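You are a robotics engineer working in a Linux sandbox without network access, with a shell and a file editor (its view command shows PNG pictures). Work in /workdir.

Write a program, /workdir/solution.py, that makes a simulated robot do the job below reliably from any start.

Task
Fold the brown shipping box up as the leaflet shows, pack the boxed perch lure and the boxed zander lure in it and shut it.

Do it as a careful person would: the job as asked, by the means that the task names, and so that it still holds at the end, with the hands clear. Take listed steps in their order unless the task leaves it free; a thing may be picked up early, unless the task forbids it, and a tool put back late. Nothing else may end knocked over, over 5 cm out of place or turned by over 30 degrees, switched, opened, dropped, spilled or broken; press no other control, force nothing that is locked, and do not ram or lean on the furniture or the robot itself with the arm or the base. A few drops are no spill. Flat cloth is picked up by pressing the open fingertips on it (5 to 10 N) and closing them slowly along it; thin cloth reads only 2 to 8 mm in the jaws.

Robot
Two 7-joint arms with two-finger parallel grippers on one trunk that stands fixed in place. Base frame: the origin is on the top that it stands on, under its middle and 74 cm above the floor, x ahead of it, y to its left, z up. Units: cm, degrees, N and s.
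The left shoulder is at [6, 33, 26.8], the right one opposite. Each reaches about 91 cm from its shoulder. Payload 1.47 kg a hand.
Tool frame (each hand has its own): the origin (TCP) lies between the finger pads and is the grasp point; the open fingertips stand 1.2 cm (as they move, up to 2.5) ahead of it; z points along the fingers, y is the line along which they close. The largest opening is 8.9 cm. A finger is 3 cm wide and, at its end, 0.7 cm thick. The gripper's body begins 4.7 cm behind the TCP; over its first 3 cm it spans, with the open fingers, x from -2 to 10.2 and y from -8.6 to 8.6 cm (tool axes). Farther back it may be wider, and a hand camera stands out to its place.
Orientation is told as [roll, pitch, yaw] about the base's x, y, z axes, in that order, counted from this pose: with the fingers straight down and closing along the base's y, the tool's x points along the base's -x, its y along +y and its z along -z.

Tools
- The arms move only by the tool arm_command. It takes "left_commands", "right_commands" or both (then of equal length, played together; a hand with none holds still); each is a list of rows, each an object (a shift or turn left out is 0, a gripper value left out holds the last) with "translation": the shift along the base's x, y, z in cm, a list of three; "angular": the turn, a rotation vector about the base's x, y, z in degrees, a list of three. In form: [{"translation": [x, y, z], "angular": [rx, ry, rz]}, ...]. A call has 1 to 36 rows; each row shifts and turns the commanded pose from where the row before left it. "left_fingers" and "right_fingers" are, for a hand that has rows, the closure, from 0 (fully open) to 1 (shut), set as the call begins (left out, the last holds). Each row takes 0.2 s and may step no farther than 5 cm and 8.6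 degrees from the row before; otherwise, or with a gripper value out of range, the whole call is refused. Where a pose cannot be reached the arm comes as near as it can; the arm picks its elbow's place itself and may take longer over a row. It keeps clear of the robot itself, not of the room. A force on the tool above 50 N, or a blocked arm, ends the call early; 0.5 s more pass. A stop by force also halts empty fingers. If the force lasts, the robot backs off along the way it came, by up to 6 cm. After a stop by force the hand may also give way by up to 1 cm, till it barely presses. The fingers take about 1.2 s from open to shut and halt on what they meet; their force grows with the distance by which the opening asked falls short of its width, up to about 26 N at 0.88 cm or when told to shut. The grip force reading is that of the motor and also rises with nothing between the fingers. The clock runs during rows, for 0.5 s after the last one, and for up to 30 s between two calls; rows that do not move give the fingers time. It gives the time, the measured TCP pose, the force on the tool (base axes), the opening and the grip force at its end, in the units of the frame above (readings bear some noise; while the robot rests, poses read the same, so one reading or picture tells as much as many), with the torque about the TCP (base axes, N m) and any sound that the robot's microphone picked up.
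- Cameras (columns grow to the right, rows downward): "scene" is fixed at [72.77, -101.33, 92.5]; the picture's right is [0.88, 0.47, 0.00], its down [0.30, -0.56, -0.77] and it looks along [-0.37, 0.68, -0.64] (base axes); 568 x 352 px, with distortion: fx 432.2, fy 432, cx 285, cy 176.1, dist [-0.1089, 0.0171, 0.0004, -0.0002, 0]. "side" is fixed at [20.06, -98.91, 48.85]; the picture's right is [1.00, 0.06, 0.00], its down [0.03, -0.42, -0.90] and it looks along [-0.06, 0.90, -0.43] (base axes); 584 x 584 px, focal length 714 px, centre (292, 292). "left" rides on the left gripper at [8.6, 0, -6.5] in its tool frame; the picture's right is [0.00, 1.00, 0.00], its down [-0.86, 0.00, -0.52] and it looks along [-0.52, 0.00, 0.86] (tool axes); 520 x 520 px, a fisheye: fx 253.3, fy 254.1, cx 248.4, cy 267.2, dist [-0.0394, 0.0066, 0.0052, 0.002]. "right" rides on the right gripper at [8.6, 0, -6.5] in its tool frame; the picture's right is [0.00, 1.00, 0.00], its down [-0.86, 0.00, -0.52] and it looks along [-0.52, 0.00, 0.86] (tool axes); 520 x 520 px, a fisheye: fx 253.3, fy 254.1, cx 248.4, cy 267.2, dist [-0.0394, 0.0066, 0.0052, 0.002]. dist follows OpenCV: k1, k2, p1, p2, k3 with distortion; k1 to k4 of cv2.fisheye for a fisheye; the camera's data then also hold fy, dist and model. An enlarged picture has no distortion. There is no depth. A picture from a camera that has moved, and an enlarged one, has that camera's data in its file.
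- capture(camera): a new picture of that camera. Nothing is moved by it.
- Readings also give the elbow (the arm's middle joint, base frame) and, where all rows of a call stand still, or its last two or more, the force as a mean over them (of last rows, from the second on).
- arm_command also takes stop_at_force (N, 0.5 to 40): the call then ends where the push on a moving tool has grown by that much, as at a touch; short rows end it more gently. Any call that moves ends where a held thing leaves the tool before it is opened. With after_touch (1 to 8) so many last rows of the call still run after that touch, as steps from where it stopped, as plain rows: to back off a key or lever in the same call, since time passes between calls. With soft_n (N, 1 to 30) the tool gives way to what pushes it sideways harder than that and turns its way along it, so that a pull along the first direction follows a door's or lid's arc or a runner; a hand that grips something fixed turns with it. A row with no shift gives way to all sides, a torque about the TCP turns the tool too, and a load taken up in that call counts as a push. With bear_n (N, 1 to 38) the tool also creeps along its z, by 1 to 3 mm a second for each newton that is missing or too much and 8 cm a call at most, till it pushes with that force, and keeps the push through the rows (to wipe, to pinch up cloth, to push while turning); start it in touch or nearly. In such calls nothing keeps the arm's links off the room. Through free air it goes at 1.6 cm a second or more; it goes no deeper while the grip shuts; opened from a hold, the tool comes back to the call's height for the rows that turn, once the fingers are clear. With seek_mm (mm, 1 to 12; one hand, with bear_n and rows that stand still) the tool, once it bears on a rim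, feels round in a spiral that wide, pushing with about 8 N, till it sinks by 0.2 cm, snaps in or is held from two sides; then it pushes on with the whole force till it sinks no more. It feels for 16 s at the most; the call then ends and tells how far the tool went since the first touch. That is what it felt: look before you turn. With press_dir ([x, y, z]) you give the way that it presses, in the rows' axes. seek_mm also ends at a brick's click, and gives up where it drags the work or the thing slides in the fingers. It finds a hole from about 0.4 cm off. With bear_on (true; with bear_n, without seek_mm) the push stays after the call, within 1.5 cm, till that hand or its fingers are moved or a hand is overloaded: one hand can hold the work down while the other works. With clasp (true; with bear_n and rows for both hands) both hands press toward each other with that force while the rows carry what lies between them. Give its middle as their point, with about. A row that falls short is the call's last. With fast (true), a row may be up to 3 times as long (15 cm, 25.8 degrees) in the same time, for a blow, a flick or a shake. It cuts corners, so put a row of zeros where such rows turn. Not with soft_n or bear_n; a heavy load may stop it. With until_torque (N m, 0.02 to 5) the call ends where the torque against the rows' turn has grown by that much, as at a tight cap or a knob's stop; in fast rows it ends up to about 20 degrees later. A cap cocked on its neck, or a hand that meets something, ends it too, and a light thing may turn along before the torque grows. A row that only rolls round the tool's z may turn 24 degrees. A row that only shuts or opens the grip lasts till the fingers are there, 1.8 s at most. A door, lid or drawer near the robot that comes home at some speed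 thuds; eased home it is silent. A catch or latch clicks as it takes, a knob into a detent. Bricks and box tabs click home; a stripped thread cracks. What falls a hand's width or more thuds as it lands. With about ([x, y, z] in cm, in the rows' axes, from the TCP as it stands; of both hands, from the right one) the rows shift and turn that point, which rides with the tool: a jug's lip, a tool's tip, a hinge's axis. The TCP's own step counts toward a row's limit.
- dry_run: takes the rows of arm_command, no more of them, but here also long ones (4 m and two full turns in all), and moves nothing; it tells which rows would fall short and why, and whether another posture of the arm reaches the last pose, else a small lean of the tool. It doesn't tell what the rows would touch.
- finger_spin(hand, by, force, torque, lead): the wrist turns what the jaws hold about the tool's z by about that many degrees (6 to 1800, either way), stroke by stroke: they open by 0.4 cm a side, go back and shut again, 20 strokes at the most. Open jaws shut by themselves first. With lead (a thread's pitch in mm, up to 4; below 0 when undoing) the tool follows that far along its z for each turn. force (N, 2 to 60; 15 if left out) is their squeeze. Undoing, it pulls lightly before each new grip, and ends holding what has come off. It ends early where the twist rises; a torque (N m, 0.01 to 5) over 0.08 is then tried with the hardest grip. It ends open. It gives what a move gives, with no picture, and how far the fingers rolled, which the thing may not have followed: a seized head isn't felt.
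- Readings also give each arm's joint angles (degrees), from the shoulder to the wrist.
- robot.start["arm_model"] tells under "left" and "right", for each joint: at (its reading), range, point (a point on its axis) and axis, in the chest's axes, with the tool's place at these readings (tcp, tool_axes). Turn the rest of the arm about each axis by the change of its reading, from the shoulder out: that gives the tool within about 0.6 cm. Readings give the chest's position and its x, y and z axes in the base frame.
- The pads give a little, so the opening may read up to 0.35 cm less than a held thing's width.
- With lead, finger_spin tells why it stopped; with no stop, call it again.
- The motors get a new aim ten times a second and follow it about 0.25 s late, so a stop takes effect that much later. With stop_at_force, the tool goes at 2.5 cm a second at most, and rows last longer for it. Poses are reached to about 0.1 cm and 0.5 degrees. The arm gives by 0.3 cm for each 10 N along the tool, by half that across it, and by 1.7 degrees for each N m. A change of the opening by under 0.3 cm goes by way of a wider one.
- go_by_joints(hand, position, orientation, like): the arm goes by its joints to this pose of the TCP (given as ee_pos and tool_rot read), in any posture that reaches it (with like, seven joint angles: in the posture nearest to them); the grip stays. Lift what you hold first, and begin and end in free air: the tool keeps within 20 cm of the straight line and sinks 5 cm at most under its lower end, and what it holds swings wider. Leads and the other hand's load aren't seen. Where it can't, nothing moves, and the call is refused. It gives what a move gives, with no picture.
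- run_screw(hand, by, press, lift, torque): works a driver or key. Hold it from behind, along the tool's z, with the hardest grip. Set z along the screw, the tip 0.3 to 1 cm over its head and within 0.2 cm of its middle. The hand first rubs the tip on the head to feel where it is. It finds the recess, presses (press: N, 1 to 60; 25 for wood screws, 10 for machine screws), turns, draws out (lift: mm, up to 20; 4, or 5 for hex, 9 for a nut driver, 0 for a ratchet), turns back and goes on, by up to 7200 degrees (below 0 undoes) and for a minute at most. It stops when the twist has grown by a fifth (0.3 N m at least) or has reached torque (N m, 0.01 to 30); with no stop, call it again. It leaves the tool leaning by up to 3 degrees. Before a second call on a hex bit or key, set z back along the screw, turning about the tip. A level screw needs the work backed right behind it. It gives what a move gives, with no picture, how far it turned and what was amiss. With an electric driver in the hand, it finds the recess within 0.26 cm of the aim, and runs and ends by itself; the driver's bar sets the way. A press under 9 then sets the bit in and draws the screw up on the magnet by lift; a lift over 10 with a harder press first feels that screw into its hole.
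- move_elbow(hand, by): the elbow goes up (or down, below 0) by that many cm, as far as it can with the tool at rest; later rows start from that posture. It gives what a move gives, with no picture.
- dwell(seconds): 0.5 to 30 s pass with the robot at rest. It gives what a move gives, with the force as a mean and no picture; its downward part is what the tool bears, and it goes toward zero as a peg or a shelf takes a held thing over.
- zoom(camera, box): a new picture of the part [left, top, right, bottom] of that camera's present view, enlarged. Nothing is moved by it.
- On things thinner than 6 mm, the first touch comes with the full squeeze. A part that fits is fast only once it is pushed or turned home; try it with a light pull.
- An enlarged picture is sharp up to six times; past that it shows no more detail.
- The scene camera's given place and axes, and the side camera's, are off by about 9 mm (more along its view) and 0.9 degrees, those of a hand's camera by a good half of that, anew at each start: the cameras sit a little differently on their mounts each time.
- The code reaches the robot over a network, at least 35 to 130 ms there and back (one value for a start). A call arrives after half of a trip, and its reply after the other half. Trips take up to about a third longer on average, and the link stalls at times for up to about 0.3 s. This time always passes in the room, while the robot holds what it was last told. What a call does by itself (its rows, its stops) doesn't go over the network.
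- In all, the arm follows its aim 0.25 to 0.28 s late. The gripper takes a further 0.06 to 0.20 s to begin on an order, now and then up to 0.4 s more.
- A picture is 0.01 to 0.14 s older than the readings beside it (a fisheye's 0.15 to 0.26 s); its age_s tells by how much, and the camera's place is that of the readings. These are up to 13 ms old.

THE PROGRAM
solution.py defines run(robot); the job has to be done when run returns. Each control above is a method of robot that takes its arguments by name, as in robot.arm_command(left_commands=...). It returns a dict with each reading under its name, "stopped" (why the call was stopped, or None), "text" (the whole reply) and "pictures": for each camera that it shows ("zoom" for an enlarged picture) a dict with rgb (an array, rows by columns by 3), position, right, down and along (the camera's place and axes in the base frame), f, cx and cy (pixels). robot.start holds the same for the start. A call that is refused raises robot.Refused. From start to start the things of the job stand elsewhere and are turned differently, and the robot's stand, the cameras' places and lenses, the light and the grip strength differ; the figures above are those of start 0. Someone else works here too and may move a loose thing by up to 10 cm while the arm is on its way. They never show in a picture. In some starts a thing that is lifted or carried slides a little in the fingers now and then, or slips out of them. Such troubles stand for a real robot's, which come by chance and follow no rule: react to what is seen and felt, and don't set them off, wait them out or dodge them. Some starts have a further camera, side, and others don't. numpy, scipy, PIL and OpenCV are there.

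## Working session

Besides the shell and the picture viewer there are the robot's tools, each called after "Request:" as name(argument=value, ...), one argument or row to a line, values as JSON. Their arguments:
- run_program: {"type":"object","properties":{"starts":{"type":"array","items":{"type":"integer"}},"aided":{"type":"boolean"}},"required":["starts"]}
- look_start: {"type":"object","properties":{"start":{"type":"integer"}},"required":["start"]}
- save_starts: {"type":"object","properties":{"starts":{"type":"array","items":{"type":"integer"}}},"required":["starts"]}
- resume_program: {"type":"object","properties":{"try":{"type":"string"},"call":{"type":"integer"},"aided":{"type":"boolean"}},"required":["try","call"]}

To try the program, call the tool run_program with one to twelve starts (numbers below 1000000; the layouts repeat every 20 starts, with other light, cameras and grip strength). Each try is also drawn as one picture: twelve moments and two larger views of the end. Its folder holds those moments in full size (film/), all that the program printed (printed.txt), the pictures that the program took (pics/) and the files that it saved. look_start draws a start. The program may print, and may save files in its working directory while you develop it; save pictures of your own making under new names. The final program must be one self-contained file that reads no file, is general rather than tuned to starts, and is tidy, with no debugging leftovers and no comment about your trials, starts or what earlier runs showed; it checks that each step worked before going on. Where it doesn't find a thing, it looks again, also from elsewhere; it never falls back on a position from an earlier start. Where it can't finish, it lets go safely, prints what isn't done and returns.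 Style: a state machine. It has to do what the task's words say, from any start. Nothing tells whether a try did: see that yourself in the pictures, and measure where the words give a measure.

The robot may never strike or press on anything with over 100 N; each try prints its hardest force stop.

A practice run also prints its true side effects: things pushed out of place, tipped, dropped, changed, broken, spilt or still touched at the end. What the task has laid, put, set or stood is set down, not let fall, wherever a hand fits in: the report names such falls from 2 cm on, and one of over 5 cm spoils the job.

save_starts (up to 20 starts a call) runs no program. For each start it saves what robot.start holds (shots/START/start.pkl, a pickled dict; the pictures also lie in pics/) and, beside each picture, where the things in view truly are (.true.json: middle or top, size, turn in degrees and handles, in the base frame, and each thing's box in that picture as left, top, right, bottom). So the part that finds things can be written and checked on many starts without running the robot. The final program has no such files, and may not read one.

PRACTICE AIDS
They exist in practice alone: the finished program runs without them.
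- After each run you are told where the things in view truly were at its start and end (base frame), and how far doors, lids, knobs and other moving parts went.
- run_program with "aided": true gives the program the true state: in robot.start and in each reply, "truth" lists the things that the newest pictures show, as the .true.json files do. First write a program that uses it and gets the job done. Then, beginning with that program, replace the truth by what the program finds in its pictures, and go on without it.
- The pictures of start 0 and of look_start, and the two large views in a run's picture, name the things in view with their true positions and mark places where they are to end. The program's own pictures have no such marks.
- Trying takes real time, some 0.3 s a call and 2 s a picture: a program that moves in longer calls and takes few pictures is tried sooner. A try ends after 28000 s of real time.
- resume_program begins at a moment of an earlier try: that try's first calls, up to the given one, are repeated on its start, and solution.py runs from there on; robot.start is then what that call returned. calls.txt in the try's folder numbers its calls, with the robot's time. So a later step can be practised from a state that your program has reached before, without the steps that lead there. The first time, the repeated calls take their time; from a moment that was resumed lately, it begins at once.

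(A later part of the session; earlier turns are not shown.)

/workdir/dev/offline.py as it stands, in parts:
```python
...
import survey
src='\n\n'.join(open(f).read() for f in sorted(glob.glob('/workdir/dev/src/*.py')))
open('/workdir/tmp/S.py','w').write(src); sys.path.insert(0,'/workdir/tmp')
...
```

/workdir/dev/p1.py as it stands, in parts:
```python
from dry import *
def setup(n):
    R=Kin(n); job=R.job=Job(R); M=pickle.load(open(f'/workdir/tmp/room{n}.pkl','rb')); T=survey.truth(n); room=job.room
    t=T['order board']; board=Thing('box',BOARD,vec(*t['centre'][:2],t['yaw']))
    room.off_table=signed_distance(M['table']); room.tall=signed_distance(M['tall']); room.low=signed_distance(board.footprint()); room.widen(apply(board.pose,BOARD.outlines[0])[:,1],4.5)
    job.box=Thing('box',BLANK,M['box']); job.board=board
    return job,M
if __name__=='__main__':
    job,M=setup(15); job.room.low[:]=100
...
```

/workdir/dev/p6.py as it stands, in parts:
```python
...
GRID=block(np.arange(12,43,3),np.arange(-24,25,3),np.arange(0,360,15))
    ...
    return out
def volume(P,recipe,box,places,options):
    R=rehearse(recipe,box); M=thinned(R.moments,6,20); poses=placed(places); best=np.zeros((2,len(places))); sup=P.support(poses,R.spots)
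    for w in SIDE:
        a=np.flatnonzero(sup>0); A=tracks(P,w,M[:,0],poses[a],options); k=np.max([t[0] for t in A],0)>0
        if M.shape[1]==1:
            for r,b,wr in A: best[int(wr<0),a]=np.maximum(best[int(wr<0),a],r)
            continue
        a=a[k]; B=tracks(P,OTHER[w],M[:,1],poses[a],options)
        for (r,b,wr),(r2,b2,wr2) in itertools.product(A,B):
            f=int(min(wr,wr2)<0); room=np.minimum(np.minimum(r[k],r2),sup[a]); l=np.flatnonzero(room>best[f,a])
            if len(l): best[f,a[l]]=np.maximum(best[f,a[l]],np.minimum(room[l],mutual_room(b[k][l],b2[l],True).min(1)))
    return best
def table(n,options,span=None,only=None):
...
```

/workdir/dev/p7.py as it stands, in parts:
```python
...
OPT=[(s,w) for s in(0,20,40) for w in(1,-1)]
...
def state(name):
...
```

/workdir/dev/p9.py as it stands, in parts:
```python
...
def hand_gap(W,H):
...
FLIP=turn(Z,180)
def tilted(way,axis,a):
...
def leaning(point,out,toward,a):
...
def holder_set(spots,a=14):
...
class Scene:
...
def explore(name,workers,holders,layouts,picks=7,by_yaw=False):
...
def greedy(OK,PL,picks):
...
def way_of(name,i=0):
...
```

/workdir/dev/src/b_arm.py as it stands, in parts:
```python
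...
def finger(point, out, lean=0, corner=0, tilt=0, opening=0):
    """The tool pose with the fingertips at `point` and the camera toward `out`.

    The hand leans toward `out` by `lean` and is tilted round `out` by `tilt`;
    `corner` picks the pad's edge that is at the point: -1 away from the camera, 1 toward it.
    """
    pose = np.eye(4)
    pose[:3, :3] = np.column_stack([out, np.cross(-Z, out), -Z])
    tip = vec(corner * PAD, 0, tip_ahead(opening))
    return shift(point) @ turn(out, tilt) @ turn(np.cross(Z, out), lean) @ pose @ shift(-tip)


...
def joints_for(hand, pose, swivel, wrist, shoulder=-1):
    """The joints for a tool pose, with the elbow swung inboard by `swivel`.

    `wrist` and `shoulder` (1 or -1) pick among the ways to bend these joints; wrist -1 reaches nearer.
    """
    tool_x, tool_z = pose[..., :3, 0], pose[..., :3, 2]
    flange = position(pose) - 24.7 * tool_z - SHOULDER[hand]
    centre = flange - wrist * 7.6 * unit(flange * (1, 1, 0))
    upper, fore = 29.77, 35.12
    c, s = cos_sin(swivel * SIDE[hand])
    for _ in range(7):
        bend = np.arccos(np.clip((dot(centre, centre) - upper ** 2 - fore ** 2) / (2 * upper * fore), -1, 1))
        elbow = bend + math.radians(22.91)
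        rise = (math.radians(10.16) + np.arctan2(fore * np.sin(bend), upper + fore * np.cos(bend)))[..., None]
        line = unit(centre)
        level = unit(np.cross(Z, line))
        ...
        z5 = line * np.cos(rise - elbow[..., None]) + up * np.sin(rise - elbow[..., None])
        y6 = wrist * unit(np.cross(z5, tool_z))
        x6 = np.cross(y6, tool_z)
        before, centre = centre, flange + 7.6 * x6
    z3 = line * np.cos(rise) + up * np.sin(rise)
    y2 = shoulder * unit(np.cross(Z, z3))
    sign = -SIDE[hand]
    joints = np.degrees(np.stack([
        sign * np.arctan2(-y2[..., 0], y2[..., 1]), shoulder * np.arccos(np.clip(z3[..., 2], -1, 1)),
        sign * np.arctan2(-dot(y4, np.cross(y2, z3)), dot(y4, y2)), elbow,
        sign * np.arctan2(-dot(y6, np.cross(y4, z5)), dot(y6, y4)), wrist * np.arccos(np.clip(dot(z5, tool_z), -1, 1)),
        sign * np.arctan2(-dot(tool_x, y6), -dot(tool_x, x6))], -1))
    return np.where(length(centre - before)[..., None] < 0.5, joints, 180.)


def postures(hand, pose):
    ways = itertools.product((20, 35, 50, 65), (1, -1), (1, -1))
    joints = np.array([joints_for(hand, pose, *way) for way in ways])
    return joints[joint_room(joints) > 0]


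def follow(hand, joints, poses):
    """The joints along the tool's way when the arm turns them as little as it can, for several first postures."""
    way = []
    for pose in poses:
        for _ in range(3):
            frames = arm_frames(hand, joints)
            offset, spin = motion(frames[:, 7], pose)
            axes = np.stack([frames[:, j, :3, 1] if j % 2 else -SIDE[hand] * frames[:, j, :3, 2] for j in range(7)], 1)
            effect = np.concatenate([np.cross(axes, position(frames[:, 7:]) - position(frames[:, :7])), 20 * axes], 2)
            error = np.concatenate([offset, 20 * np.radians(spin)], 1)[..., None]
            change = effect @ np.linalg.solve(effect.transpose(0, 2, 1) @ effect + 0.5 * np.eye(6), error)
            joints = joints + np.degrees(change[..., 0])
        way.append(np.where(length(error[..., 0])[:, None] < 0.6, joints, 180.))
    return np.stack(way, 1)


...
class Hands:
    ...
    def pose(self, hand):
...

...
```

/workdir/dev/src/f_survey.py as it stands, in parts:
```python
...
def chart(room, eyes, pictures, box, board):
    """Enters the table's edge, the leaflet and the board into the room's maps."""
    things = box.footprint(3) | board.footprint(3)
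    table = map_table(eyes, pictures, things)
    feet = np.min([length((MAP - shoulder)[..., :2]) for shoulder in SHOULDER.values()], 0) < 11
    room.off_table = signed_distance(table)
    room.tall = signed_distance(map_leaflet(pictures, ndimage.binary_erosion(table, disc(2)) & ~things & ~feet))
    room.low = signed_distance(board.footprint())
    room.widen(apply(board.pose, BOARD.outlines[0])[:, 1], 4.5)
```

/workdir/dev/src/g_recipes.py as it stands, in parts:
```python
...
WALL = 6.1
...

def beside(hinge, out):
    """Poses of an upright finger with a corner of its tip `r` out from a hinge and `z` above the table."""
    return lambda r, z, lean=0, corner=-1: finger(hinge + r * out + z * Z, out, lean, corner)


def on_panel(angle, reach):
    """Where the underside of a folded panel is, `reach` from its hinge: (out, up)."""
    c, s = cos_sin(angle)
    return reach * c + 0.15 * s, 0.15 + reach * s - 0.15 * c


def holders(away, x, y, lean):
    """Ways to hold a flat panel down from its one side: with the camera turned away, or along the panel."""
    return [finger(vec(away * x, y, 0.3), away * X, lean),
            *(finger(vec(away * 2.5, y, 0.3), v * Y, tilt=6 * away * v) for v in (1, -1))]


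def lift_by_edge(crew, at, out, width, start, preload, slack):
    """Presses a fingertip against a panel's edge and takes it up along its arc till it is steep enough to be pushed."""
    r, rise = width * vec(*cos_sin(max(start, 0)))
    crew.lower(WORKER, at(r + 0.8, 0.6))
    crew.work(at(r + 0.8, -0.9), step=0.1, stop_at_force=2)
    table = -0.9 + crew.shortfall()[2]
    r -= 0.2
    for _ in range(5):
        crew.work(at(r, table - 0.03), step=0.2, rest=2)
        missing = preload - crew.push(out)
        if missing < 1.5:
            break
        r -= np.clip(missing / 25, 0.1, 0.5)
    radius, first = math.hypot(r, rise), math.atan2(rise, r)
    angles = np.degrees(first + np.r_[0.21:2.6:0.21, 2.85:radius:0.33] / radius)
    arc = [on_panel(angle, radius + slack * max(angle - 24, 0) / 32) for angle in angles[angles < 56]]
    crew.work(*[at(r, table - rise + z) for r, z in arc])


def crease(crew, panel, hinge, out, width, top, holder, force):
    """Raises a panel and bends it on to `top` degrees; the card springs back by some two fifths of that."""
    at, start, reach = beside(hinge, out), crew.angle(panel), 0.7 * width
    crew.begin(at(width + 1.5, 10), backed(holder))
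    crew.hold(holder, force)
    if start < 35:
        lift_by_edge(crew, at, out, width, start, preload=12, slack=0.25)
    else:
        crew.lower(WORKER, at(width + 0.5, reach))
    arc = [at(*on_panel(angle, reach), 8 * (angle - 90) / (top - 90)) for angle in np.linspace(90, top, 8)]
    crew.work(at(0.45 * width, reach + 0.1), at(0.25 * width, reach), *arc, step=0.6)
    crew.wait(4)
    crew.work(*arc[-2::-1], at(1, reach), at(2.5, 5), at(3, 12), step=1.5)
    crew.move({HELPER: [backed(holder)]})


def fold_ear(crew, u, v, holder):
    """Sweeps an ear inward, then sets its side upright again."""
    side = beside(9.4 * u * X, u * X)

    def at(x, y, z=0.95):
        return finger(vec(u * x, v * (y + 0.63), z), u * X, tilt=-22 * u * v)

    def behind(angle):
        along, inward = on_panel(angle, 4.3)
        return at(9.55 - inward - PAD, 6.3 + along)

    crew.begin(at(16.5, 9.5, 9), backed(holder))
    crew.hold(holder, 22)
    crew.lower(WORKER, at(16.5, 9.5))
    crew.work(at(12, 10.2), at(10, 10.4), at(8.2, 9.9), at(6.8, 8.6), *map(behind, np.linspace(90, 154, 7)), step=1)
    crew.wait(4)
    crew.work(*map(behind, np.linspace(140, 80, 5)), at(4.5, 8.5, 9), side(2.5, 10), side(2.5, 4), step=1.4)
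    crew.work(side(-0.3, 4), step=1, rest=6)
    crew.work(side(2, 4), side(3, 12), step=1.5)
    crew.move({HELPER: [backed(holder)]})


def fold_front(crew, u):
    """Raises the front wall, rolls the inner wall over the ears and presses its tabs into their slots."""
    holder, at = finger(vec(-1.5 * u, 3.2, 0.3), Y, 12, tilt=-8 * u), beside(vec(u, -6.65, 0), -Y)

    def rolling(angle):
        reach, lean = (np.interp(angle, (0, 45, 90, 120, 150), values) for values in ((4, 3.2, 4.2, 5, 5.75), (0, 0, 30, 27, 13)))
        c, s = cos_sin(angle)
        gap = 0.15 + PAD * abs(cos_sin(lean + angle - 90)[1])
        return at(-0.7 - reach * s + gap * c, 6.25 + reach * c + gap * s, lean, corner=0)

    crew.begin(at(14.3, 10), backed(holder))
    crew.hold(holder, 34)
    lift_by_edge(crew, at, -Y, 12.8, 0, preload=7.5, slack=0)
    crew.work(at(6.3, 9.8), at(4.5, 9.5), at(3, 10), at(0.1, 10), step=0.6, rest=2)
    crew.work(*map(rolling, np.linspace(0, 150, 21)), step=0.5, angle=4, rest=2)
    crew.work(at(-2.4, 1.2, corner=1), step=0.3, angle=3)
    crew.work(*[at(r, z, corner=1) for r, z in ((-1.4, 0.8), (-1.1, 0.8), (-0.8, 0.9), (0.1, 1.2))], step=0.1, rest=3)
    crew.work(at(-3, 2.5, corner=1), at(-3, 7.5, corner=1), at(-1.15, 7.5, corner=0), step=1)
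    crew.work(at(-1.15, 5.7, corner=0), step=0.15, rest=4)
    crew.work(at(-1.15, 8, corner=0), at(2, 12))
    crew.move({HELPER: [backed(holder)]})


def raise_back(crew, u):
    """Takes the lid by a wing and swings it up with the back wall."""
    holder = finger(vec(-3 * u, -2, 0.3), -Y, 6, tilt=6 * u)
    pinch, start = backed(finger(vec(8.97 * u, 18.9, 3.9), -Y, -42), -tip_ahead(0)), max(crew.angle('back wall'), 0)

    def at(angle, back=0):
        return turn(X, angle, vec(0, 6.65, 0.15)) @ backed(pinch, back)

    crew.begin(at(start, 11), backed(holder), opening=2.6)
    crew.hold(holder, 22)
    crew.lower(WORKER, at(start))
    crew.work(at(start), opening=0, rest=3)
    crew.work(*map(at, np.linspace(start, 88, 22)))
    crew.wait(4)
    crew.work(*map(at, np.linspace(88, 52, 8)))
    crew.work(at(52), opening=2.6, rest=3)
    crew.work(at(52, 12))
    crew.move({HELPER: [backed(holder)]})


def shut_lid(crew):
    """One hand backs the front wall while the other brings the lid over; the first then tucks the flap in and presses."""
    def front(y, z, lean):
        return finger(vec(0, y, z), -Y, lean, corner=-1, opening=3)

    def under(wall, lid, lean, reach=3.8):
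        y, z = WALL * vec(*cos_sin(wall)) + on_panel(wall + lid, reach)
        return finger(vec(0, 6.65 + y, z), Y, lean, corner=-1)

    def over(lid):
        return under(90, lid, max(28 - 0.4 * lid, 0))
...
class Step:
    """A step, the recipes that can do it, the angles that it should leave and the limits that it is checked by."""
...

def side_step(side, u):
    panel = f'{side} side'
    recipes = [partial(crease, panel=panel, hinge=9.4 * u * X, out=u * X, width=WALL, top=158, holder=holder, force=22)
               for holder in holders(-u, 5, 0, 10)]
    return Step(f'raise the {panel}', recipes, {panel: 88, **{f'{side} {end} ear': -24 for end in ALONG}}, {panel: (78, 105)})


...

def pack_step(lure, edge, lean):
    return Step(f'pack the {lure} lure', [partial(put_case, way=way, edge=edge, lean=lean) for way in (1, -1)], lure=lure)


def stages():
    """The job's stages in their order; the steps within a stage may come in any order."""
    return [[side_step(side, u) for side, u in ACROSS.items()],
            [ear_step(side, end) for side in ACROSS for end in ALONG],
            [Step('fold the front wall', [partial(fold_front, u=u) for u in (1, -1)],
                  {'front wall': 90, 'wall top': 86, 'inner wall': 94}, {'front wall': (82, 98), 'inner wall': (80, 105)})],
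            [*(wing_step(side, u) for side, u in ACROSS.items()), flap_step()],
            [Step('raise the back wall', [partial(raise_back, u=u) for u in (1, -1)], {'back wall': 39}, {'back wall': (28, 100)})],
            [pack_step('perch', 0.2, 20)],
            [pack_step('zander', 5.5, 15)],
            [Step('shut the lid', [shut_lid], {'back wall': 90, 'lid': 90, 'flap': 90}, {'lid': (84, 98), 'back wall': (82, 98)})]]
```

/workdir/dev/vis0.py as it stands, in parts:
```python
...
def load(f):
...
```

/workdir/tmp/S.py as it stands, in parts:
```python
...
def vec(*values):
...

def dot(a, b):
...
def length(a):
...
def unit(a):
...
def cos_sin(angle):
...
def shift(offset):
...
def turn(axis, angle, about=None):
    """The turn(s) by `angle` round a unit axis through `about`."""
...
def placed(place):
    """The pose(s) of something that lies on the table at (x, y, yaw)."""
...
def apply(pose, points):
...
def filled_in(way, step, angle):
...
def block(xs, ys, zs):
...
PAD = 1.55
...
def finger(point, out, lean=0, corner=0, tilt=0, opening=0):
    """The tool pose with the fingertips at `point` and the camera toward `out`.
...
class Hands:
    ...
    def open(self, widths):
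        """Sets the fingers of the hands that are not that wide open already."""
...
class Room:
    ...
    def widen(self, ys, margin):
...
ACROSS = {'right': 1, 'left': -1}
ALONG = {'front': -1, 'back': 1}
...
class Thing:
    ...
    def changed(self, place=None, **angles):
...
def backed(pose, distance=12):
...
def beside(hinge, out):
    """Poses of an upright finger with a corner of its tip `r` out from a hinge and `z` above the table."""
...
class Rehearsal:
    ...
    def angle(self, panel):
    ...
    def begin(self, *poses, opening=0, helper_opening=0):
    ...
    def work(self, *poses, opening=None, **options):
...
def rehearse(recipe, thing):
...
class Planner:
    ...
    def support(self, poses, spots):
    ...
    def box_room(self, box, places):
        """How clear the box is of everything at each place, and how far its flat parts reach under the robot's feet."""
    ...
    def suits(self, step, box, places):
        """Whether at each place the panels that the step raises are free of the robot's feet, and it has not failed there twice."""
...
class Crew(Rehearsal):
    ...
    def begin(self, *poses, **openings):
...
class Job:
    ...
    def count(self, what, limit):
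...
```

```bash
cd /workdir/dev; cat > p11.py <<'E'
from p9 import *
def back_way(l0,l1=46,u=1):
    p=vec(8.97*u,18.9,3.3)
    def at(a,back=0): return backed(finger(apply(turn(X,a,vec(0,6.65,.15)),p[None])[0],-Y,l0+(l1-l0)*a/88),back-1.8)
    return filled_in([at(0,11),at(0),*map(at,np.linspace(0,88,12)),at(52),at(52,12)],2,6)
def front_way(u):
    at=beside(vec(u,-6.65,0),-Y); W=way_of('front wall',0 if u==1 else 1) 
    def rolling(angle):
        reach, lean = (np.interp(angle, (0, 45, 90, 120, 150), values) for values in ((4, 3.2, 4.2, 5, 5.75), (0, 0, 30, 27, 13)))
        c, s = cos_sin(angle); gap = 0.15 + PAD * abs(cos_sin(lean + angle - 90)[1])
        return at(-0.7 - reach * s + gap * c, 6.25 + reach * c + gap * s, lean, corner=0)
    return filled_in([at(14.3,10),at(13,0),at(11,6),at(6.3,9.8),at(.1,10),*map(rolling,np.linspace(0,150,21)),at(-2.4,1.2,10,1),at(-1.4,.8,3,1),at(-.8,1,0,1),at(-2,2.5,6,1),at(-2,7.5,6,1),at(-1.15,7.5,0,0),at(-1.15,5.9,0,0),at(2,12)],2,6)
for name in sys.argv[1:]:
    if name in('right back','right front'):
        W=way_of(name); v=1 if 'back' in name else -1
        explore(name,{'plain':W,'flip':W@FLIP},holder_set([(-5,0),(-3,-3*v),(2,-3*v),(4,-10*v),(-4,-10*v),(-5,10*v)]),[18,5,13])
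    if name=='back wall':
        explore(name,{f'{l}{f}':back_way(l)@(FLIP if f else np.eye(4)) for l in(-42,-20,0) for f in('','f')},holder_set([(-3,-2),(-4,2),(0,-2)],10),[18,5,13,3])
        OK,PL,L=pickle.load(open(f'/workdir/tmp/var_{name}.pkl','rb'))
        for l in('-42','-20','0'): print(l); greedy({k:v for k,v in OK.items() if k[0] in(l,l+'f')},PL,4)
    if name=='front wall':
        H={**holder_set([(-1.5,3.2),(-1.5,4)],16),**{f'{k} x{t}':tilted([h],Y,t)[0] for k,h in holder_set([(-1.5,3.2)],16).items() if 'lean+y' in k for t in(-12,12)}}
        explore(name,{'plain':front_way(1)},H,[18,5,3])
    if name=='flap':
        W=way_of(name); explore(name,{'plain':W,'t+':tilted(W,Y,15),'t-':tilted(W,Y,-15)},holder_set([(-2,16.5),(0,15)]),[18,5])
E
(timeout 570 python3 p11.py "back wall" "flap" > ../tmp/d1.txt 2>&1 &) ; timeout 570 python3 p11.py "right back" "right front" "front wall" > ../tmp/d2.txt 2>&1; sleep 3; cat ../tmp/d1.txt ../tmp/d2.txt
```

```text
back wall 22 holders 54 pairs {'-42': np.float64(-0.1), '-42f': np.float64(-0.1), '-20': np.float64(-0.1), '-20f': np.float64(-0.1), '0': np.float64(-0.0), '0f': np.float64(-0.0)}
   18 worker alone {'-42': 100, '-42f': 124, '-20': 201, '-20f': 164, '0': 136, '0f': 129}
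   5 worker alone {'-42': 143, '-42f': 189, '-20': 314, '-20f': 326, '0': 294, '0f': 325}
   13 worker alone {'-42': 190, '-42f': 239, '-20': 387, '-20f': 403, '0': 377, '0f': 413}
   3 worker alone {'-42': 101, '-42f': 97, '-20': 327, '-20f': 208, '0': 203, '0f': 187}
     ('-20', '-3,-2 cam+y lean-y') [15, 47, 52, 51]
     ('0', '-3,-2 cam+y lean+y') [29, 51, 58, 81]
     ('-42f', '-3,-2 cam+y lean+y') [38, 63, 71, 88]
     ('0', '0,-2 cam+y lean-x') [39, 64, 76, 110]
     ('-20', '-4,2 cam-x lean-y') [43, 64, 76, 125]
     ('0f', '-4,2 cam-x lean-y') [43, 67, 85, 125]
     ('0f', '0,-2 cam-y lean-x') [44, 69, 89, 126]
-42
     ('-42f', '-3,-2 cam+y lean+y') [14, 21, 28, 10]
     ('-42f', '-3,-2 cam-y lean-y') [18, 22, 29, 27]
     ('-42', '-3,-2 cam+y lean-y') [20, 22, 29, 29]
     ('-42f', '0,-2 cam-y lean-x') [21, 22, 29, 31]
-20
     ('-20', '-3,-2 cam+y lean-y') [15, 47, 52, 51]
     ('-20', '-3,-2 cam+y lean+y') [20, 47, 52, 69]
     ('-20f', '0,-2 cam+y lean-x') [22, 50, 55, 80]
     ('-20', '-4,2 cam-x lean-y') [23, 50, 55, 86]
0
     ('0', '0,-2 cam+y lean-x') [8, 3, 9, 55]
     ('0f', '-3,-2 cam+y lean+y') [14, 7, 15, 62]
     ('0f', '-4,2 cam-x lean-y') [14, 9, 23, 63]
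     ('0f', '0,-2 cam-y lean-x') [15, 10, 25, 65]
flap 40 holders 30 pairs {'plain': np.float64(inf), 't+': np.float64(inf), 't-': np.float64(inf)}
   18 worker alone {'plain': 375, 't+': 356, 't-': 363}
   5 worker alone {'plain': 500, 't+': 482, 't-': 350}
     ('plain', '0,15 cam-y lean-y') [109, 265]
     ('t-', '0,15 cam-x lean+x') [118, 370]
     ('t+', '-2,16.5 cam-y lean-y') [142, 398]
     ('t-', '0,15 cam-x lean-y') [147, 427]
     ('t+', '0,15 cam+x lean-y') [150, 438]
     ('t-', '-2,16.5 cam-y lean-y') [154, 441]
     ('plain', '0,15 cam+x lean+x') [155, 449]
right back 96 holders 78 pairs {'plain': np.float64(-0.0), 'flip': np.float64(-0.0)}
   18 worker alone {'plain': 115, 'flip': 153}
   5 worker alone {'plain': 42, 'flip': 85}
   13 worker alone {'plain': 89, 'flip': 158}
     ('flip', '4,-10 cam-y lean-y') [17, 43, 65]
     ('flip', '-4,-10 cam+y lean0') [35, 45, 81]
     ('plain', '-5,0 cam-x lean+y') [56, 45, 81]
     ('flip', '-4,-10 cam+x lean-x') [58, 52, 99]
     ('flip', '4,-10 cam+x lean-y') [60, 54, 110]
     ('flip', '-3,-3 cam-x lean-x') [66, 54, 110]
     ('plain', '-4,-10 cam+y lean0') [68, 55, 112]
right front 96 holders 79 pairs {'plain': np.float64(-0.0), 'flip': np.float64(-0.0)}
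   18 worker alone {'plain': 178, 'flip': 213}
   5 worker alone {'plain': 101, 'flip': 145}
   13 worker alone {'plain': 183, 'flip': 232}
     ('flip', '-4,10 cam-y lean-y') [55, 62, 103]
     ('plain', '-5,0 cam-x lean-x') [86, 78, 143]
     ('flip', '-4,10 cam+x lean+y') [95, 102, 167]
     ('flip', '-3,3 cam-x lean-x') [107, 107, 171]
     ('plain', '-5,0 cam-x lean-y') [118, 108, 173]
     ('plain', '-4,10 cam+x lean-x') [119, 113, 178]
     ('flip', '4,10 cam+x lean0') [128, 113, 178]
front wall 23 holders 2 pairs {'plain': np.float64(1.3)}
   18 worker alone {'plain': 434}
   5 worker alone {'plain': 521}
   3 worker alone {'plain': 464}
     ('plain', '-1.5,4 cam+x lean+y') [83, 231, 129]
     ('plain', '-1.5,4 cam-x lean+y') [96, 243, 135]
     ('plain', '-1.5,4 cam+x lean+y') [96, 243, 135]
     ('plain', '-1.5,4 cam+x lean+y') [96, 243, 135]
     ('plain', '-1.5,4 cam+x lean+y') [96, 243, 135]
     ('plain', '-1.5,4 cam+x lean+y') [96, 243, 135]
     ('plain', '-1.5,4 cam+x lean+y') [96, 243, 135]
```

```bash
cd /workdir/dev; sed -i 's/^def volume(P,recipe,box,places,options):/def volume(P,recipe,box,places,options,R=None):/; s/    R=rehearse(recipe,box); M=thinned/    R=R or rehearse(recipe,box); M=thinned/' p6.py; cat > p12.py <<'E'
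from p9 import *
import copy
box,st=state('shut'); R=rehearse(st.recipes[0],box)
for n in map(int,sys.argv[1:]):
    S_=Scene(n,'shut'); P=S_.P
    for loose in(0,1):
      if loose:
        room=P.support(placed(GRID),[(0,4,0),(0,-3,0)]); b=box.changed(S_.job.box.place); sup=P.support; P.support=lambda poses,spots:sup(poses,[(0,4,0),(0,-3,0)]) if spots else sup(poses,spots)
        S_.places=GRID[(P.box_room(b,GRID)[0]>0)&P.suits(st,b,GRID)]
      for tw,th in((0,0),(20,0),(20,15),(-20,0),(-20,-15),(30,15),(-30,-15),(0,15),(0,-15)):
        Q=copy.copy(R); Q.moments=np.stack([tilted(R.moments[:,0],Y,tw),tilted(R.moments[:,1],Y,th)],1)
        V=volume(P,None,box,S_.places,OPT,Q)>.7
        print(n,loose,tw,th,V[0].sum(),V.any(0).sum(),S_.places[V.any(0)].astype(int).tolist()[:6],flush=True)
E
(timeout 570 python3 p12.py 18 > ../tmp/d1.txt 2>&1 &) ; cat > p13.py <<'E'
import sys; sys.argv=sys.argv[:1]
from p11 import *
W=front_way(1)
for x,y,l,t in((-1.5,3.2,12,-8),(-1.5,3.5,20,-8),(-1.5,3.5,22,0),(-1.5,3.5,22,-12),(0,3.5,25,0)):
    print(x,y,l,t,hand_gap(W,finger(vec(x,y,.3),Y,l,tilt=t)))
for x,y,l in((-1.5,4,16),(-1.5,4,20),(0,4,20),(-1,4,20)):
    print(x,y,l,[hand_gap(W,leaning(vec(x,y,.3),c,Y,l)) for c in(X,-X)])
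E
python3 p13.py; sleep 45; cat ../tmp/d1.txt
```

```text
-1.5 3.2 12 -8 1.1930401459095832
-1.5 3.5 20 -8 1.7516093644389041
-1.5 3.5 22 0 1.105045830558954
-1.5 3.5 22 -12 2.672628292615609
0 3.5 25 0 1.6647031918241015
-1.5 4 16 [np.float64(0.8041952188099115), np.float64(0.8041952188099115)]
-1.5 4 20 [np.float64(1.4816949433231335), np.float64(1.4816949433231337)]
0 4 20 [np.float64(1.3302862775852136), np.float64(1.3302862775852136)]
-1 4 20 [np.float64(1.4743499886250986), np.float64(1.4743499886250986)]
18 0 0 0 0 0 []
18 0 20 0 8 12 [[21, 9, 345], [24, 0, 0], [24, 3, 0], [24, 6, 0], [24, 6, 345], [24, 9, 0]]
18 0 20 15 20 43 [[18, 9, 345], [18, 12, 345], [21, -12, 0], [21, -9, 0], [21, -6, 0], [21, -3, 0]]
18 0 -20 0 5 9 [[21, -9, 195], [24, -15, 195], [24, -12, 180], [24, -12, 195], [24, -9, 180], [24, -6, 180]]
18 0 -20 -15 13 37 [[18, -12, 195], [18, -9, 195], [21, -15, 195], [21, -15, 210], [21, -12, 195], [21, -12, 210]]
18 0 30 15 23 45 [[18, 9, 345], [18, 12, 345], [21, -12, 0], [21, -9, 0], [21, -6, 0], [21, -3, 0]]
18 0 -30 -15 16 39 [[18, -12, 195], [18, -9, 195], [21, -15, 195], [21, -15, 210], [21, -12, 195], [21, -12, 210]]
18 0 0 15 0 6 [[24, -24, 345], [24, -21, 345], [24, -18, 345], [24, -15, 345], [24, -3, 345], [24, 0, 345]]
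18 0 0 -15 0 6 [[24, 0, 195], [24, 3, 195], [24, 15, 195], [24, 18, 195], [24, 21, 195], [24, 24, 195]]
18 1 0 0 0 0 []
18 1 20 0 15 25 [[21, 9, 345], [24, 0, 0], [24, 3, 0], [24, 3, 240], [24, 6, 0], [24, 6, 345]]
18 1 20 15 38 63 [[18, 9, 345], [18, 12, 345], [21, -12, 0], [21, -9, 0], [21, -6, 0], [21, -3, 0]]
18 1 -20 0 9 19 [[21, -9, 195], [24, -15, 195], [24, -12, 180], [24, -12, 195], [24, -9, 180], [24, -6, 180]]
18 1 -20 -15 29 54 [[18, -12, 195], [18, -9, 195], [21, -15, 195], [21, -15, 210], [21, -12, 195], [21, -12, 210]]
18 1 30 15 41 64 [[18, 9, 345], [18, 12, 345], [21, -12, 0], [21, -9, 0], [21, -6, 0], [21, -3, 0]]
18 1 -30 -15 32 55 [[18, -12, 195], [18, -9, 195], [21, -15, 195], [21, -15, 210], [21, -12, 195], [21, -12, 210]]
18 1 0 15 0 8 [[24, -24, 345], [24, -21, 345], [24, -18, 345], [24, -15, 345], [24, -3, 345], [24, 0, 345]]
18 1 0 -15 0 8 [[24, -9, 210], [24, -9, 225], [24, 0, 195], [24, 3, 195], [24, 15, 195], [24, 18, 195]]
```

```bash
cd /workdir/dev; python3 - <<'E'
def sub(p,*pairs):
    p='/workdir/dev/src/'+p; s=open(p).read()
    for a,b in pairs:
        assert s.count(a)==1,(p,a,s.count(a)); s=s.replace(a,b)
    open(p,'w').write(s)
open('/workdir/dev/ed.py','w').write('''def sub(p,*pairs):
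    p='/workdir/dev/src/'+p; s=open(p).read()
    for a,b in pairs:
        assert s.count(a)==1,(p,a,s.count(a)); s=s.replace(a,b)
    open(p,'w').write(s)
def between(p,start,end,new):
    p='/workdir/dev/src/'+p; s=open(p).read(); i=s.index(start); j=s.index(end,i) if end else len(s)
    open(p,'w').write(s[:i]+new+s[j:])
''')
from ed import *
sub('b_arm.py',
('''    The hand leans toward `out` by `lean` and is tilted round `out` by `tilt`;
    `corner` picks''','''    The hand leans toward `out` by `lean` and is tilted round `out` by `tilt`, which leaves the lower tip at that height;
    `corner` picks'''),
('''    return shift(point) @ turn(out, tilt) @''','''    rise = (opening / 2 + 0.68) * abs(cos_sin(tilt)[1])
    return shift(point + rise * Z) @ turn(out, tilt) @'''),
('''    tool_x, tool_z = pose[..., :3, 0], pose[..., :3, 2]
''','''    tool_x, tool_z = pose[..., :3, 0], pose[..., :3, 2]
    swivel, wrist, shoulder = (np.asarray(value)[..., None] for value in (swivel, wrist, shoulder))
'''),
('shoulder * np.arccos(np.clip(z3','shoulder[..., 0] * np.arccos(np.clip(z3'),
('wrist * np.arccos(np.clip(dot(z5','wrist[..., 0] * np.arccos(np.clip(dot(z5'),
('''    ways = itertools.product((20, 35, 50, 65), (1, -1), (1, -1))
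    joints = np.array([joints_for(hand, pose, *way) for way in ways])
''','''    joints = joints_for(hand, pose, *block((0, 12, 24, 36, 50, 65), (1, -1), (1, -1)).T)
'''),
('''    for pose in poses:
        for _ in range(3):
''','''    for n, pose in enumerate(poses):
        for _ in range(0 if n and np.allclose(pose, poses[n - 1]) else 3):
'''))
sub('f_survey.py',('''    """Enters the table's edge, the leaflet and the board into the room's maps."""
''','''    """Enters the table's edge, the leaflet and the board into the room's maps.

    The board lies at the end of the table that meets the wall; the other end is open.
    """
'''),('''[:, 1], 4.5)''','''[:, 1], 4.5)
    room.widen(-65 * np.sign(board.place[1]), 0)'''))
between('g_recipes.py','def beside(','def on_panel','''def beside(hinge, out, tilt=0):
    """Poses of an upright finger with a corner of its tip `r` out from a hinge and `z` above the table."""
    return lambda r, z, lean=0, corner=-1: finger(hinge + r * out + z * Z, out, lean, corner, tilt)


''')
between('g_recipes.py','def holders(','def lift_by_edge','''def holding(x, y, camera, lean=np.zeros(3)):
    """A finger that holds the card down at (x, y); `lean` is a level vector as long as the hand's angle from upright."""
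    point = vec(x, y, 0.3)
    return turn(np.cross(Z, unit(lean)), length(lean), point) @ finger(point, camera)


''')
sub('g_recipes.py',
('def crease(crew, panel, hinge, out, width, top, holder, force):','def crease(crew, panel, hinge, out, width, top, force, holder, tilt):'),
('at, start, reach = beside(hinge, out), crew','at, start, reach = beside(hinge, out, tilt), crew'),
('''def fold_ear(crew, u, v, holder):
    """Sweeps an ear inward, then sets its side upright again."""
    side = beside(9.4 * u * X, u * X)

    def at(x, y, z=0.95):
        return finger(vec(u * x, v * (y + 0.63), z), u * X, tilt=-22 * u * v)
''','''def fold_ear(crew, u, v, holder, spin):
    """Sweeps an ear inward, then sets its side upright again."""
    def side(r, z):
        return beside(9.4 * u * X, u * X)(r, z) @ turn(Z, spin)

    def at(x, y, z=0.7):
        return finger(vec(u * x, v * (y + 0.63), z), u * X, tilt=-22 * u * v) @ turn(Z, spin)
'''),
('def fold_front(crew, u):','def fold_front(crew, u, holder):'),
('''    holder, at = finger(vec(-1.5 * u, 3.2, 0.3), Y, 12, tilt=-8 * u), beside(vec(u, -6.65, 0), -Y)
''','''    at = beside(vec(u, -6.65, 0), -Y)
'''),
('''    crew.work(at(-2.4, 1.2, corner=1), step=0.3, angle=3)
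    crew.work(*[at(r, z, corner=1) for r, z in ((-1.4, 0.8), (-1.1, 0.8), (-0.8, 0.9), (0.1, 1.2))], step=0.1, rest=3)
    crew.work(at(-3, 2.5, corner=1), at(-3, 7.5, corner=1), at(-1.15, 7.5, corner=0), step=1)
''','''    crew.work(at(-2.4, 1.2, 10, 1), step=0.3, angle=3)
    crew.work(at(-1.4, 0.8, 3, 1), at(-1.1, 0.8, 0, 1), at(-0.8, 0.9, 0, 1), at(0.1, 1.2, 0, 1), step=0.1, rest=3)
    crew.work(at(-1.4, 1.6, 0, 1), at(-2.2, 2.5, 6, 1), at(-2.2, 7.5, 6, 1), at(-1.15, 7.5, corner=0), step=1)
'''))
between('g_recipes.py','def raise_back(','    crew.begin(at(start, 11)','''def raise_back(crew, u, holder):
    """Takes the lid by a wing and swings it up with the back wall; the wing pivots a little between the pads."""
    start = max(crew.angle('back wall'), 0)

    def at(angle, back=0):
        pinch = apply(turn(X, angle, vec(0, 6.65, 0.15)), vec((8.97 * u, 18.9, 3.3)))[0]
        return backed(finger(pinch, -Y, 0.75 * angle - 20), back - 1.8)

''')
sub('g_recipes.py',('def shut_lid(crew):','def shut_lid(crew, tilt):'),
('-Y, lean, corner=-1, opening=3)','-Y, lean, corner=-1, tilt=-0.4 * tilt, opening=3)'),
('Y, lean, corner=-1)\n\n    def over','Y, lean, corner=-1, tilt=tilt)\n\n    def over'))
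between('g_recipes.py','def side_step(','def pack_step','''def sideways_creases(u, y, **details):
    """Ways to crease a panel at the box's side, with the hands leaning apart or alike to suit where the arms come from."""
    ways = [(holding(-5 * u, y, -u * X, -10 * u * X), 0)]
    for v in (1, -1):
        ways += [(holding(-2.5 * u, y, -v * Y, 14 * v * Y), 15 * u * v), (holding(-5 * u, y, -v * Y, -14 * v * Y), 15 * u * v),
                 (holding(-5 * u, y, -v * Y, 14 * v * Y), 0)]
    return [partial(crease, out=u * X, holder=holder, tilt=tilt, **details) for holder, tilt in ways]


def side_step(side, u):
    panel = f'{side} side'
    recipes = sideways_creases(u, 0, panel=panel, hinge=9.4 * u * X, width=WALL, top=158, force=22)
    return Step(f'raise the {panel}', recipes, {panel: 88, **{f'{side} {end} ear': -24 for end in ALONG}}, {panel: (78, 105)})


def ear_step(side, end):
    panel, u, v = f'{side} {end} ear', ACROSS[side], ALONG[end]
    ways = [(holding(-5 * u, 0, -u * X, -10 * u * X), 0), (holding(-5 * u, 0, -u * X, 12 * v * Y), 0),
            (holding(-3 * u, -10.5 * v, v * Y), 180), (holding(3 * u, -10.5 * v, -v * Y, -14 * v * Y), 180)]
    recipes = [partial(fold_ear, u=u, v=v, holder=holder, spin=spin) for holder, spin in ways]
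    return Step(f'fold the {panel} in', recipes, {panel: 87}, {panel: (75, 105)})


def front_step():
    recipes = [partial(fold_front, u=u, holder=holder) for u in (1, -1)
               for holder in (holding(-1.5 * u, 3.5, Y, vec(-8 * u, 18, 0)), holding(-u, 4, -u * X, 20 * Y))]
    return Step('fold the front wall', recipes, {'front wall': 90, 'wall top': 86, 'inner wall': 94},
                {'front wall': (82, 98), 'inner wall': (80, 105)})


def wing_step(side, u):
    panel = f'{side} wing'
    recipes = sideways_creases(u, 20, panel=panel, hinge=vec(8.97 * u, 20.85, 0), width=5.28, top=162, force=26)
    return Step(f'crease the {panel}', recipes, {panel: 92}, {panel: (82, 110)})


def flap_step():
    recipes = [partial(crease, panel='flap', hinge=vec(-2 * u, 25.05, 0), out=Y, width=5.25, top=138, force=30, holder=holder, tilt=0)
               for u in (1, -1) for holder in (holding(0.5 * u, 16.5, u * X, -18 * Y), holding(0, 16.5, -Y, -22 * Y))]
    return Step('crease the flap', recipes, {'flap': 77}, {'flap': (60, 110)})


def back_step():
    recipes = [partial(raise_back, u=u, holder=holder) for u in (1, -1)
               for holder in (holding(-3 * u, -2, -Y, vec(-6 * u, -6, 0)), holding(-3 * u, -2, Y, -8 * Y), holding(-3 * u, -2, Y, 10 * Y))]
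    return Step('raise the back wall', recipes, {'back wall': 39}, {'back wall': (28, 100)})


''')
between('g_recipes.py',"            [Step('fold the front wall'",None,'''            [front_step()],
            [*(wing_step(side, u) for side, u in ACROSS.items()), flap_step()],
            [back_step()],
            [pack_step('perch', 0.2, 20)],
            [pack_step('zander', 5.5, 15)],
            [Step('shut the lid', [partial(shut_lid, tilt=tilt) for tilt in (0, 20, -20)],
                  {'back wall': 90, 'lid': 90, 'flap': 90}, {'lid': (84, 98), 'back wall': (82, 98)})]]
''')
E
python3 p4.py
```

```text
raise the right side         0 hands 4.7@12/21 | W box 14.7@12 left side [-5.6 -1.3 -8.3] | H box 1.9@18 left side [1.6 0.7 0.5]
raise the right side         1 hands 2.0@12/21 | W box 14.4@12 left side [-5.6  1.3 -8.3] | H box 2.0@3 left side [-0.8  5.1 -3.6]
raise the right side         2 hands 3.2@12/21 | W box 14.4@12 left side [-5.6  1.3 -8.3] | H box 0.5@3 left side [ 0.8  4.6 -3.3]
raise the right side         3 hands 3.2@12/21 | W box 14.7@12 left side [-5.6 -1.3 -8.3] | H box 0.5@3 left side [-0.8  4.6 -3.3]
raise the right side         4 hands 2.0@12/21 | W box 14.4@12 left side [-5.6 -1.3 -8.3] | H box 2.0@4 left side [-0.8 -5.1 -3.6]
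raise the right side         5 hands 3.2@12/21 | W box 14.4@12 left side [-5.6 -1.3 -8.3] | H box 0.5@3 left side [ 0.8 -4.6 -3.3]
raise the right side         6 hands 3.2@12/21 | W box 14.7@12 left side [-5.6 -1.3 -8.3] | H box 0.5@3 left side [-0.8 -4.6 -3.3]
raise the left side          0 hands 4.7@12/21 | W box 14.7@12 right side [-5.6 -1.3 -8.3] | H box 1.9@18 right side [1.6 0.7 0.5]
raise the left side          1 hands 2.0@12/21 | W box 14.4@12 right side [-5.6 -1.3 -8.3] | H box 2.0@3 right side [-0.8 -5.1 -3.6]
raise the left side          2 hands 3.2@12/21 | W box 14.4@12 right side [-5.6 -1.3 -8.3] | H box 0.5@3 right side [ 0.8 -4.6 -3.3]
raise the left side          3 hands 3.2@12/21 | W box 14.7@12 right side [-5.6 -1.3 -8.3] | H box 0.5@3 right side [-0.8 -4.6 -3.3]
raise the left side          4 hands 2.0@12/21 | W box 14.4@12 right side [-5.6  1.3 -8.3] | H box 2.0@4 right side [-0.8  5.1 -3.6]
raise the left side          5 hands 3.2@12/21 | W box 14.4@12 right side [-5.6  1.3 -8.3] | H box 0.5@3 right side [ 0.8  4.6 -3.3]
raise the left side          6 hands 3.2@12/21 | W box 14.7@12 right side [-5.6 -1.3 -8.3] | H box 0.5@3 right side [-0.8  4.6 -3.3]
fold the right front ear in  0 hands 3.8@13/30 | W box -0.0@23 right side [-1.   0.7  0.5] | H box 1.5@3 left front ear [ 0.8 -5.1 -3.6]
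fold the right front ear in  1 hands 0.7@11/30 | W box -0.0@23 right side [-1.   0.7  0.5] | H box -0.1@3 left front ear [ 0.8 -5.1 -3.6]
fold the right front ear in  2 hands 1.5@23/30 | W box -0.0@23 right side [ 1.  -0.7  0.5] | H box 2.2@3 left back ear [1.6 0.7 1.9]
fold the right front ear in  3 hands 4.8@23/30 | W box -0.0@23 right side [ 1.  -0.7  0.5] | H box 2.5@3 right back ear [-1.6  0.7  2.4]
fold the right back ear in   0 hands 3.8@13/30 | W box -0.0@23 right side [-1.   0.7  0.5] | H box 1.5@3 left front ear [ 0.8 -5.1 -3.6]
fold the right back ear in   1 hands 0.7@11/30 | W box -0.0@23 right side [-1.   0.7  0.5] | H box -0.1@3 left back ear [ 0.8  5.1 -3.6]
fold the right back ear in   2 hands 1.5@23/30 | W box -0.0@23 right side [ 1.  -0.7  0.5] | H box 2.2@3 left front ear [ 1.6 -0.7  1.9]
fold the right back ear in   3 hands 4.7@23/30 | W box -0.0@23 right side [ 1.  -0.7  0.5] | H box 2.5@3 right front ear [-1.6 -0.7  2.4]
fold the left front ear in   0 hands 3.8@13/30 | W box -0.0@23 left side [-1.  -0.7  0.5] | H box 1.5@3 right front ear [ 0.8  5.1 -3.6]
fold the left front ear in   1 hands 0.7@11/30 | W box -0.0@23 left side [-1.  -0.7  0.5] | H box -0.1@3 right front ear [ 0.8  5.1 -3.6]
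fold the left front ear in   2 hands 1.5@23/30 | W box -0.0@23 left side [1.  0.7 0.5] | H box 2.2@3 right back ear [ 1.6 -0.7  1.9]
fold the left front ear in   3 hands 4.7@23/30 | W box -0.0@23 left side [1.  0.7 0.5] | H box 2.5@3 left back ear [-1.6 -0.7  2.4]
fold the left back ear in    0 hands 3.8@13/30 | W box -0.0@23 left side [-1.  -0.7  0.5] | H box 1.5@3 right front ear [ 0.8  5.1 -3.6]
fold the left back ear in    1 hands 0.7@11/30 | W box -0.0@23 left side [-1.  -0.7  0.5] | H box -0.1@3 right back ear [ 0.8 -5.1 -3.6]
fold the left back ear in    2 hands 1.5@23/30 | W box -0.0@23 left side [1.  0.7 0.5] | H box 2.2@3 right front ear [1.6 0.7 1.9]
fold the left back ear in    3 hands 4.8@23/30 | W box -0.0@23 left side [1.  0.7 0.5] | H box 2.5@3 left front ear [-1.6  0.7  2.4]
fold the front wall          0 hands 1.7@23/32 | W box 1.6@23 right front ear [ 0.8 -4.  -3. ] | H box -0.0@3 left back ear [ 0.8 -5.1 -3.6]
fold the front wall          1 hands 1.1@23/32 | W box 1.6@23 right front ear [ 0.8 -4.  -3. ] | H box 1.2@2 left back ear [1.6 0.7 1.5]
fold the front wall          2 hands 1.7@23/32 | W box 1.6@23 left front ear [ 0.8  4.  -3. ] | H box -0.0@3 right back ear [ 0.8  5.1 -3.6]
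fold the front wall          3 hands 1.1@23/32 | W box 1.6@23 left front ear [ 0.8  4.  -3. ] | H box 1.2@2 right back ear [ 1.6 -0.7  1.5]
crease the right wing        0 hands 4.6@11/19 | W box 2.6@11 flap [-0.3 -4.  -3. ] | H box 1.2@16 left wing [ 1.6 -0.7  1.5]
crease the right wing        1 hands 1.2@11/19 | W box 3.5@11 flap [ 0.3 -1.4  1.7] | H box 2.0@3 left wing [-0.8  5.1 -3.6]
crease the right wing        2 hands 3.1@11/19 | W box 3.5@11 flap [ 0.3 -1.4  1.7] | H box 1.0@3 left wing [ 0.3  3.5 -2.8]
crease the right wing        3 hands 3.1@11/19 | W box 2.6@11 flap [-0.3 -4.  -3. ] | H box 0.8@3 left wing [-0.8  3.5 -2.8]
crease the right wing        4 hands 2.8@11/19 | W box 1.2@11 flap [-0.8 -4.  -3. ] | H box 2.1@3 left wing [-0.3 -5.1 -3.6]
crease the right wing        5 hands 3.1@11/19 | W box 1.2@11 flap [-0.8 -4.  -3. ] | H box 0.8@3 left wing [ 0.8 -3.5 -2.8]
crease the right wing        6 hands 3.1@11/19 | W box 2.6@11 flap [-0.3 -4.  -3. ] | H box 1.0@3 left wing [-0.3 -3.5 -2.8]
crease the left wing         0 hands 4.6@11/19 | W box 2.6@11 flap [-0.3  4.  -3. ] | H box 1.2@16 right wing [1.6 0.7 1.5]
crease the left wing         1 hands 1.2@11/19 | W box 3.5@11 flap [0.3 1.4 1.7] | H box 2.0@3 right wing [-0.8 -5.1 -3.6]
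crease the left wing         2 hands 3.1@11/19 | W box 3.5@11 flap [0.3 1.4 1.7] | H box 1.0@3 right wing [ 0.3 -3.5 -2.8]
crease the left wing         3 hands 3.1@11/19 | W box 2.6@11 flap [-0.3  4.  -3. ] | H box 0.8@3 right wing [-0.8 -3.5 -2.8]
crease the left wing         4 hands 2.8@11/19 | W box 1.2@11 flap [-0.8  4.  -3. ] | H box 2.1@3 right wing [-0.3  5.1 -3.6]
crease the left wing         5 hands 3.1@11/19 | W box 1.2@11 flap [-0.8  4.  -3. ] | H box 0.8@3 right wing [ 0.8  3.5 -2.8]
crease the left wing         6 hands 3.1@11/19 | W box 2.6@11 flap [-0.3  4.  -3. ] | H box 1.0@3 right wing [-0.3  3.5 -2.8]
crease the flap              0 hands 3.3@10/18 | W box 5.4@10 left wing [-0.8 -4.6 -3.3] | H box 2.9@3 right back ear [ 2.3  5.1 -4.8]
crease the flap              1 hands 3.5@10/18 | W box 5.4@10 left wing [-0.8 -4.6 -3.3] | H box 2.9@3 left back ear [ 7.5  1.3 -6.6]
crease the flap              2 hands 3.3@10/18 | W box 5.4@10 right wing [-0.8  4.6 -3.3] | H box 2.9@3 left back ear [ 2.3 -5.1 -4.8]
crease the flap              3 hands 3.5@10/18 | W box 5.4@10 right wing [-0.8  4.6 -3.3] | H box 2.9@3 left back ear [ 7.5  1.3 -6.6]
raise the back wall          0 hands 2.7@16/26 | W box 1.0@5 right wing [0.5 1.3 2.5] | H box 0.9@3 left side [ 0.8  5.1 -3.6]
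raise the back wall          1 hands 2.0@16/26 | W box 1.0@5 right wing [0.5 1.3 2.5] | H box 1.4@2 inner wall [-1.6 -0.7  1. ]
raise the back wall          2 hands 0.8@16/26 | W box 1.0@5 right wing [0.5 1.3 2.5] | H box 1.7@3 left side [ 0.8 -5.1 -3.6]
raise the back wall          3 hands 2.9@16/26 | W box 1.0@5 left wing [ 0.5 -1.3  2.5] | H box 0.9@3 right side [ 0.8 -5.1 -3.6]
raise the back wall          4 hands 2.0@16/26 | W box 1.0@5 left wing [ 0.5 -1.3  2.5] | H box 1.4@2 inner wall [-1.6  0.7  1. ]
raise the back wall          5 hands 0.8@16/26 | W box 1.0@5 left wing [ 0.5 -1.3  2.5] | H box 1.7@3 right side [ 0.8  5.1 -3.6]
pack the perch lure          0  | W box 0.7@4 inner wall [-0.3  3.8  1.5]
pack the perch lure          1  | W box 0.7@4 inner wall [-0.3 -3.8  1.5]
pack the zander lure         0  | W box 1.6@3 back wall [-0.8 -3.8  1.5]
pack the zander lure         1  | W box 1.6@3 back wall [-0.8  3.8  1.5]
shut the lid                 0 hands 0.9@24/32 | W box 3.6@11 left wing [ 2.3 -5.1 -4.8] | H box -0.1@28 inner wall [ 0.  -2.2  2.5]
shut the lid                 1 hands 1.0@24/32 | W box 1.9@11 right wing [ 1.6  5.  -6.8] | H box -0.1@28 inner wall [ 0.  -2.2  2.5]
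shut the lid                 2 hands 1.0@24/32 | W box 1.9@11 left wing [ 1.6 -5.  -6.8] | H box -0.1@28 inner wall [0.  2.2 2.5]
```

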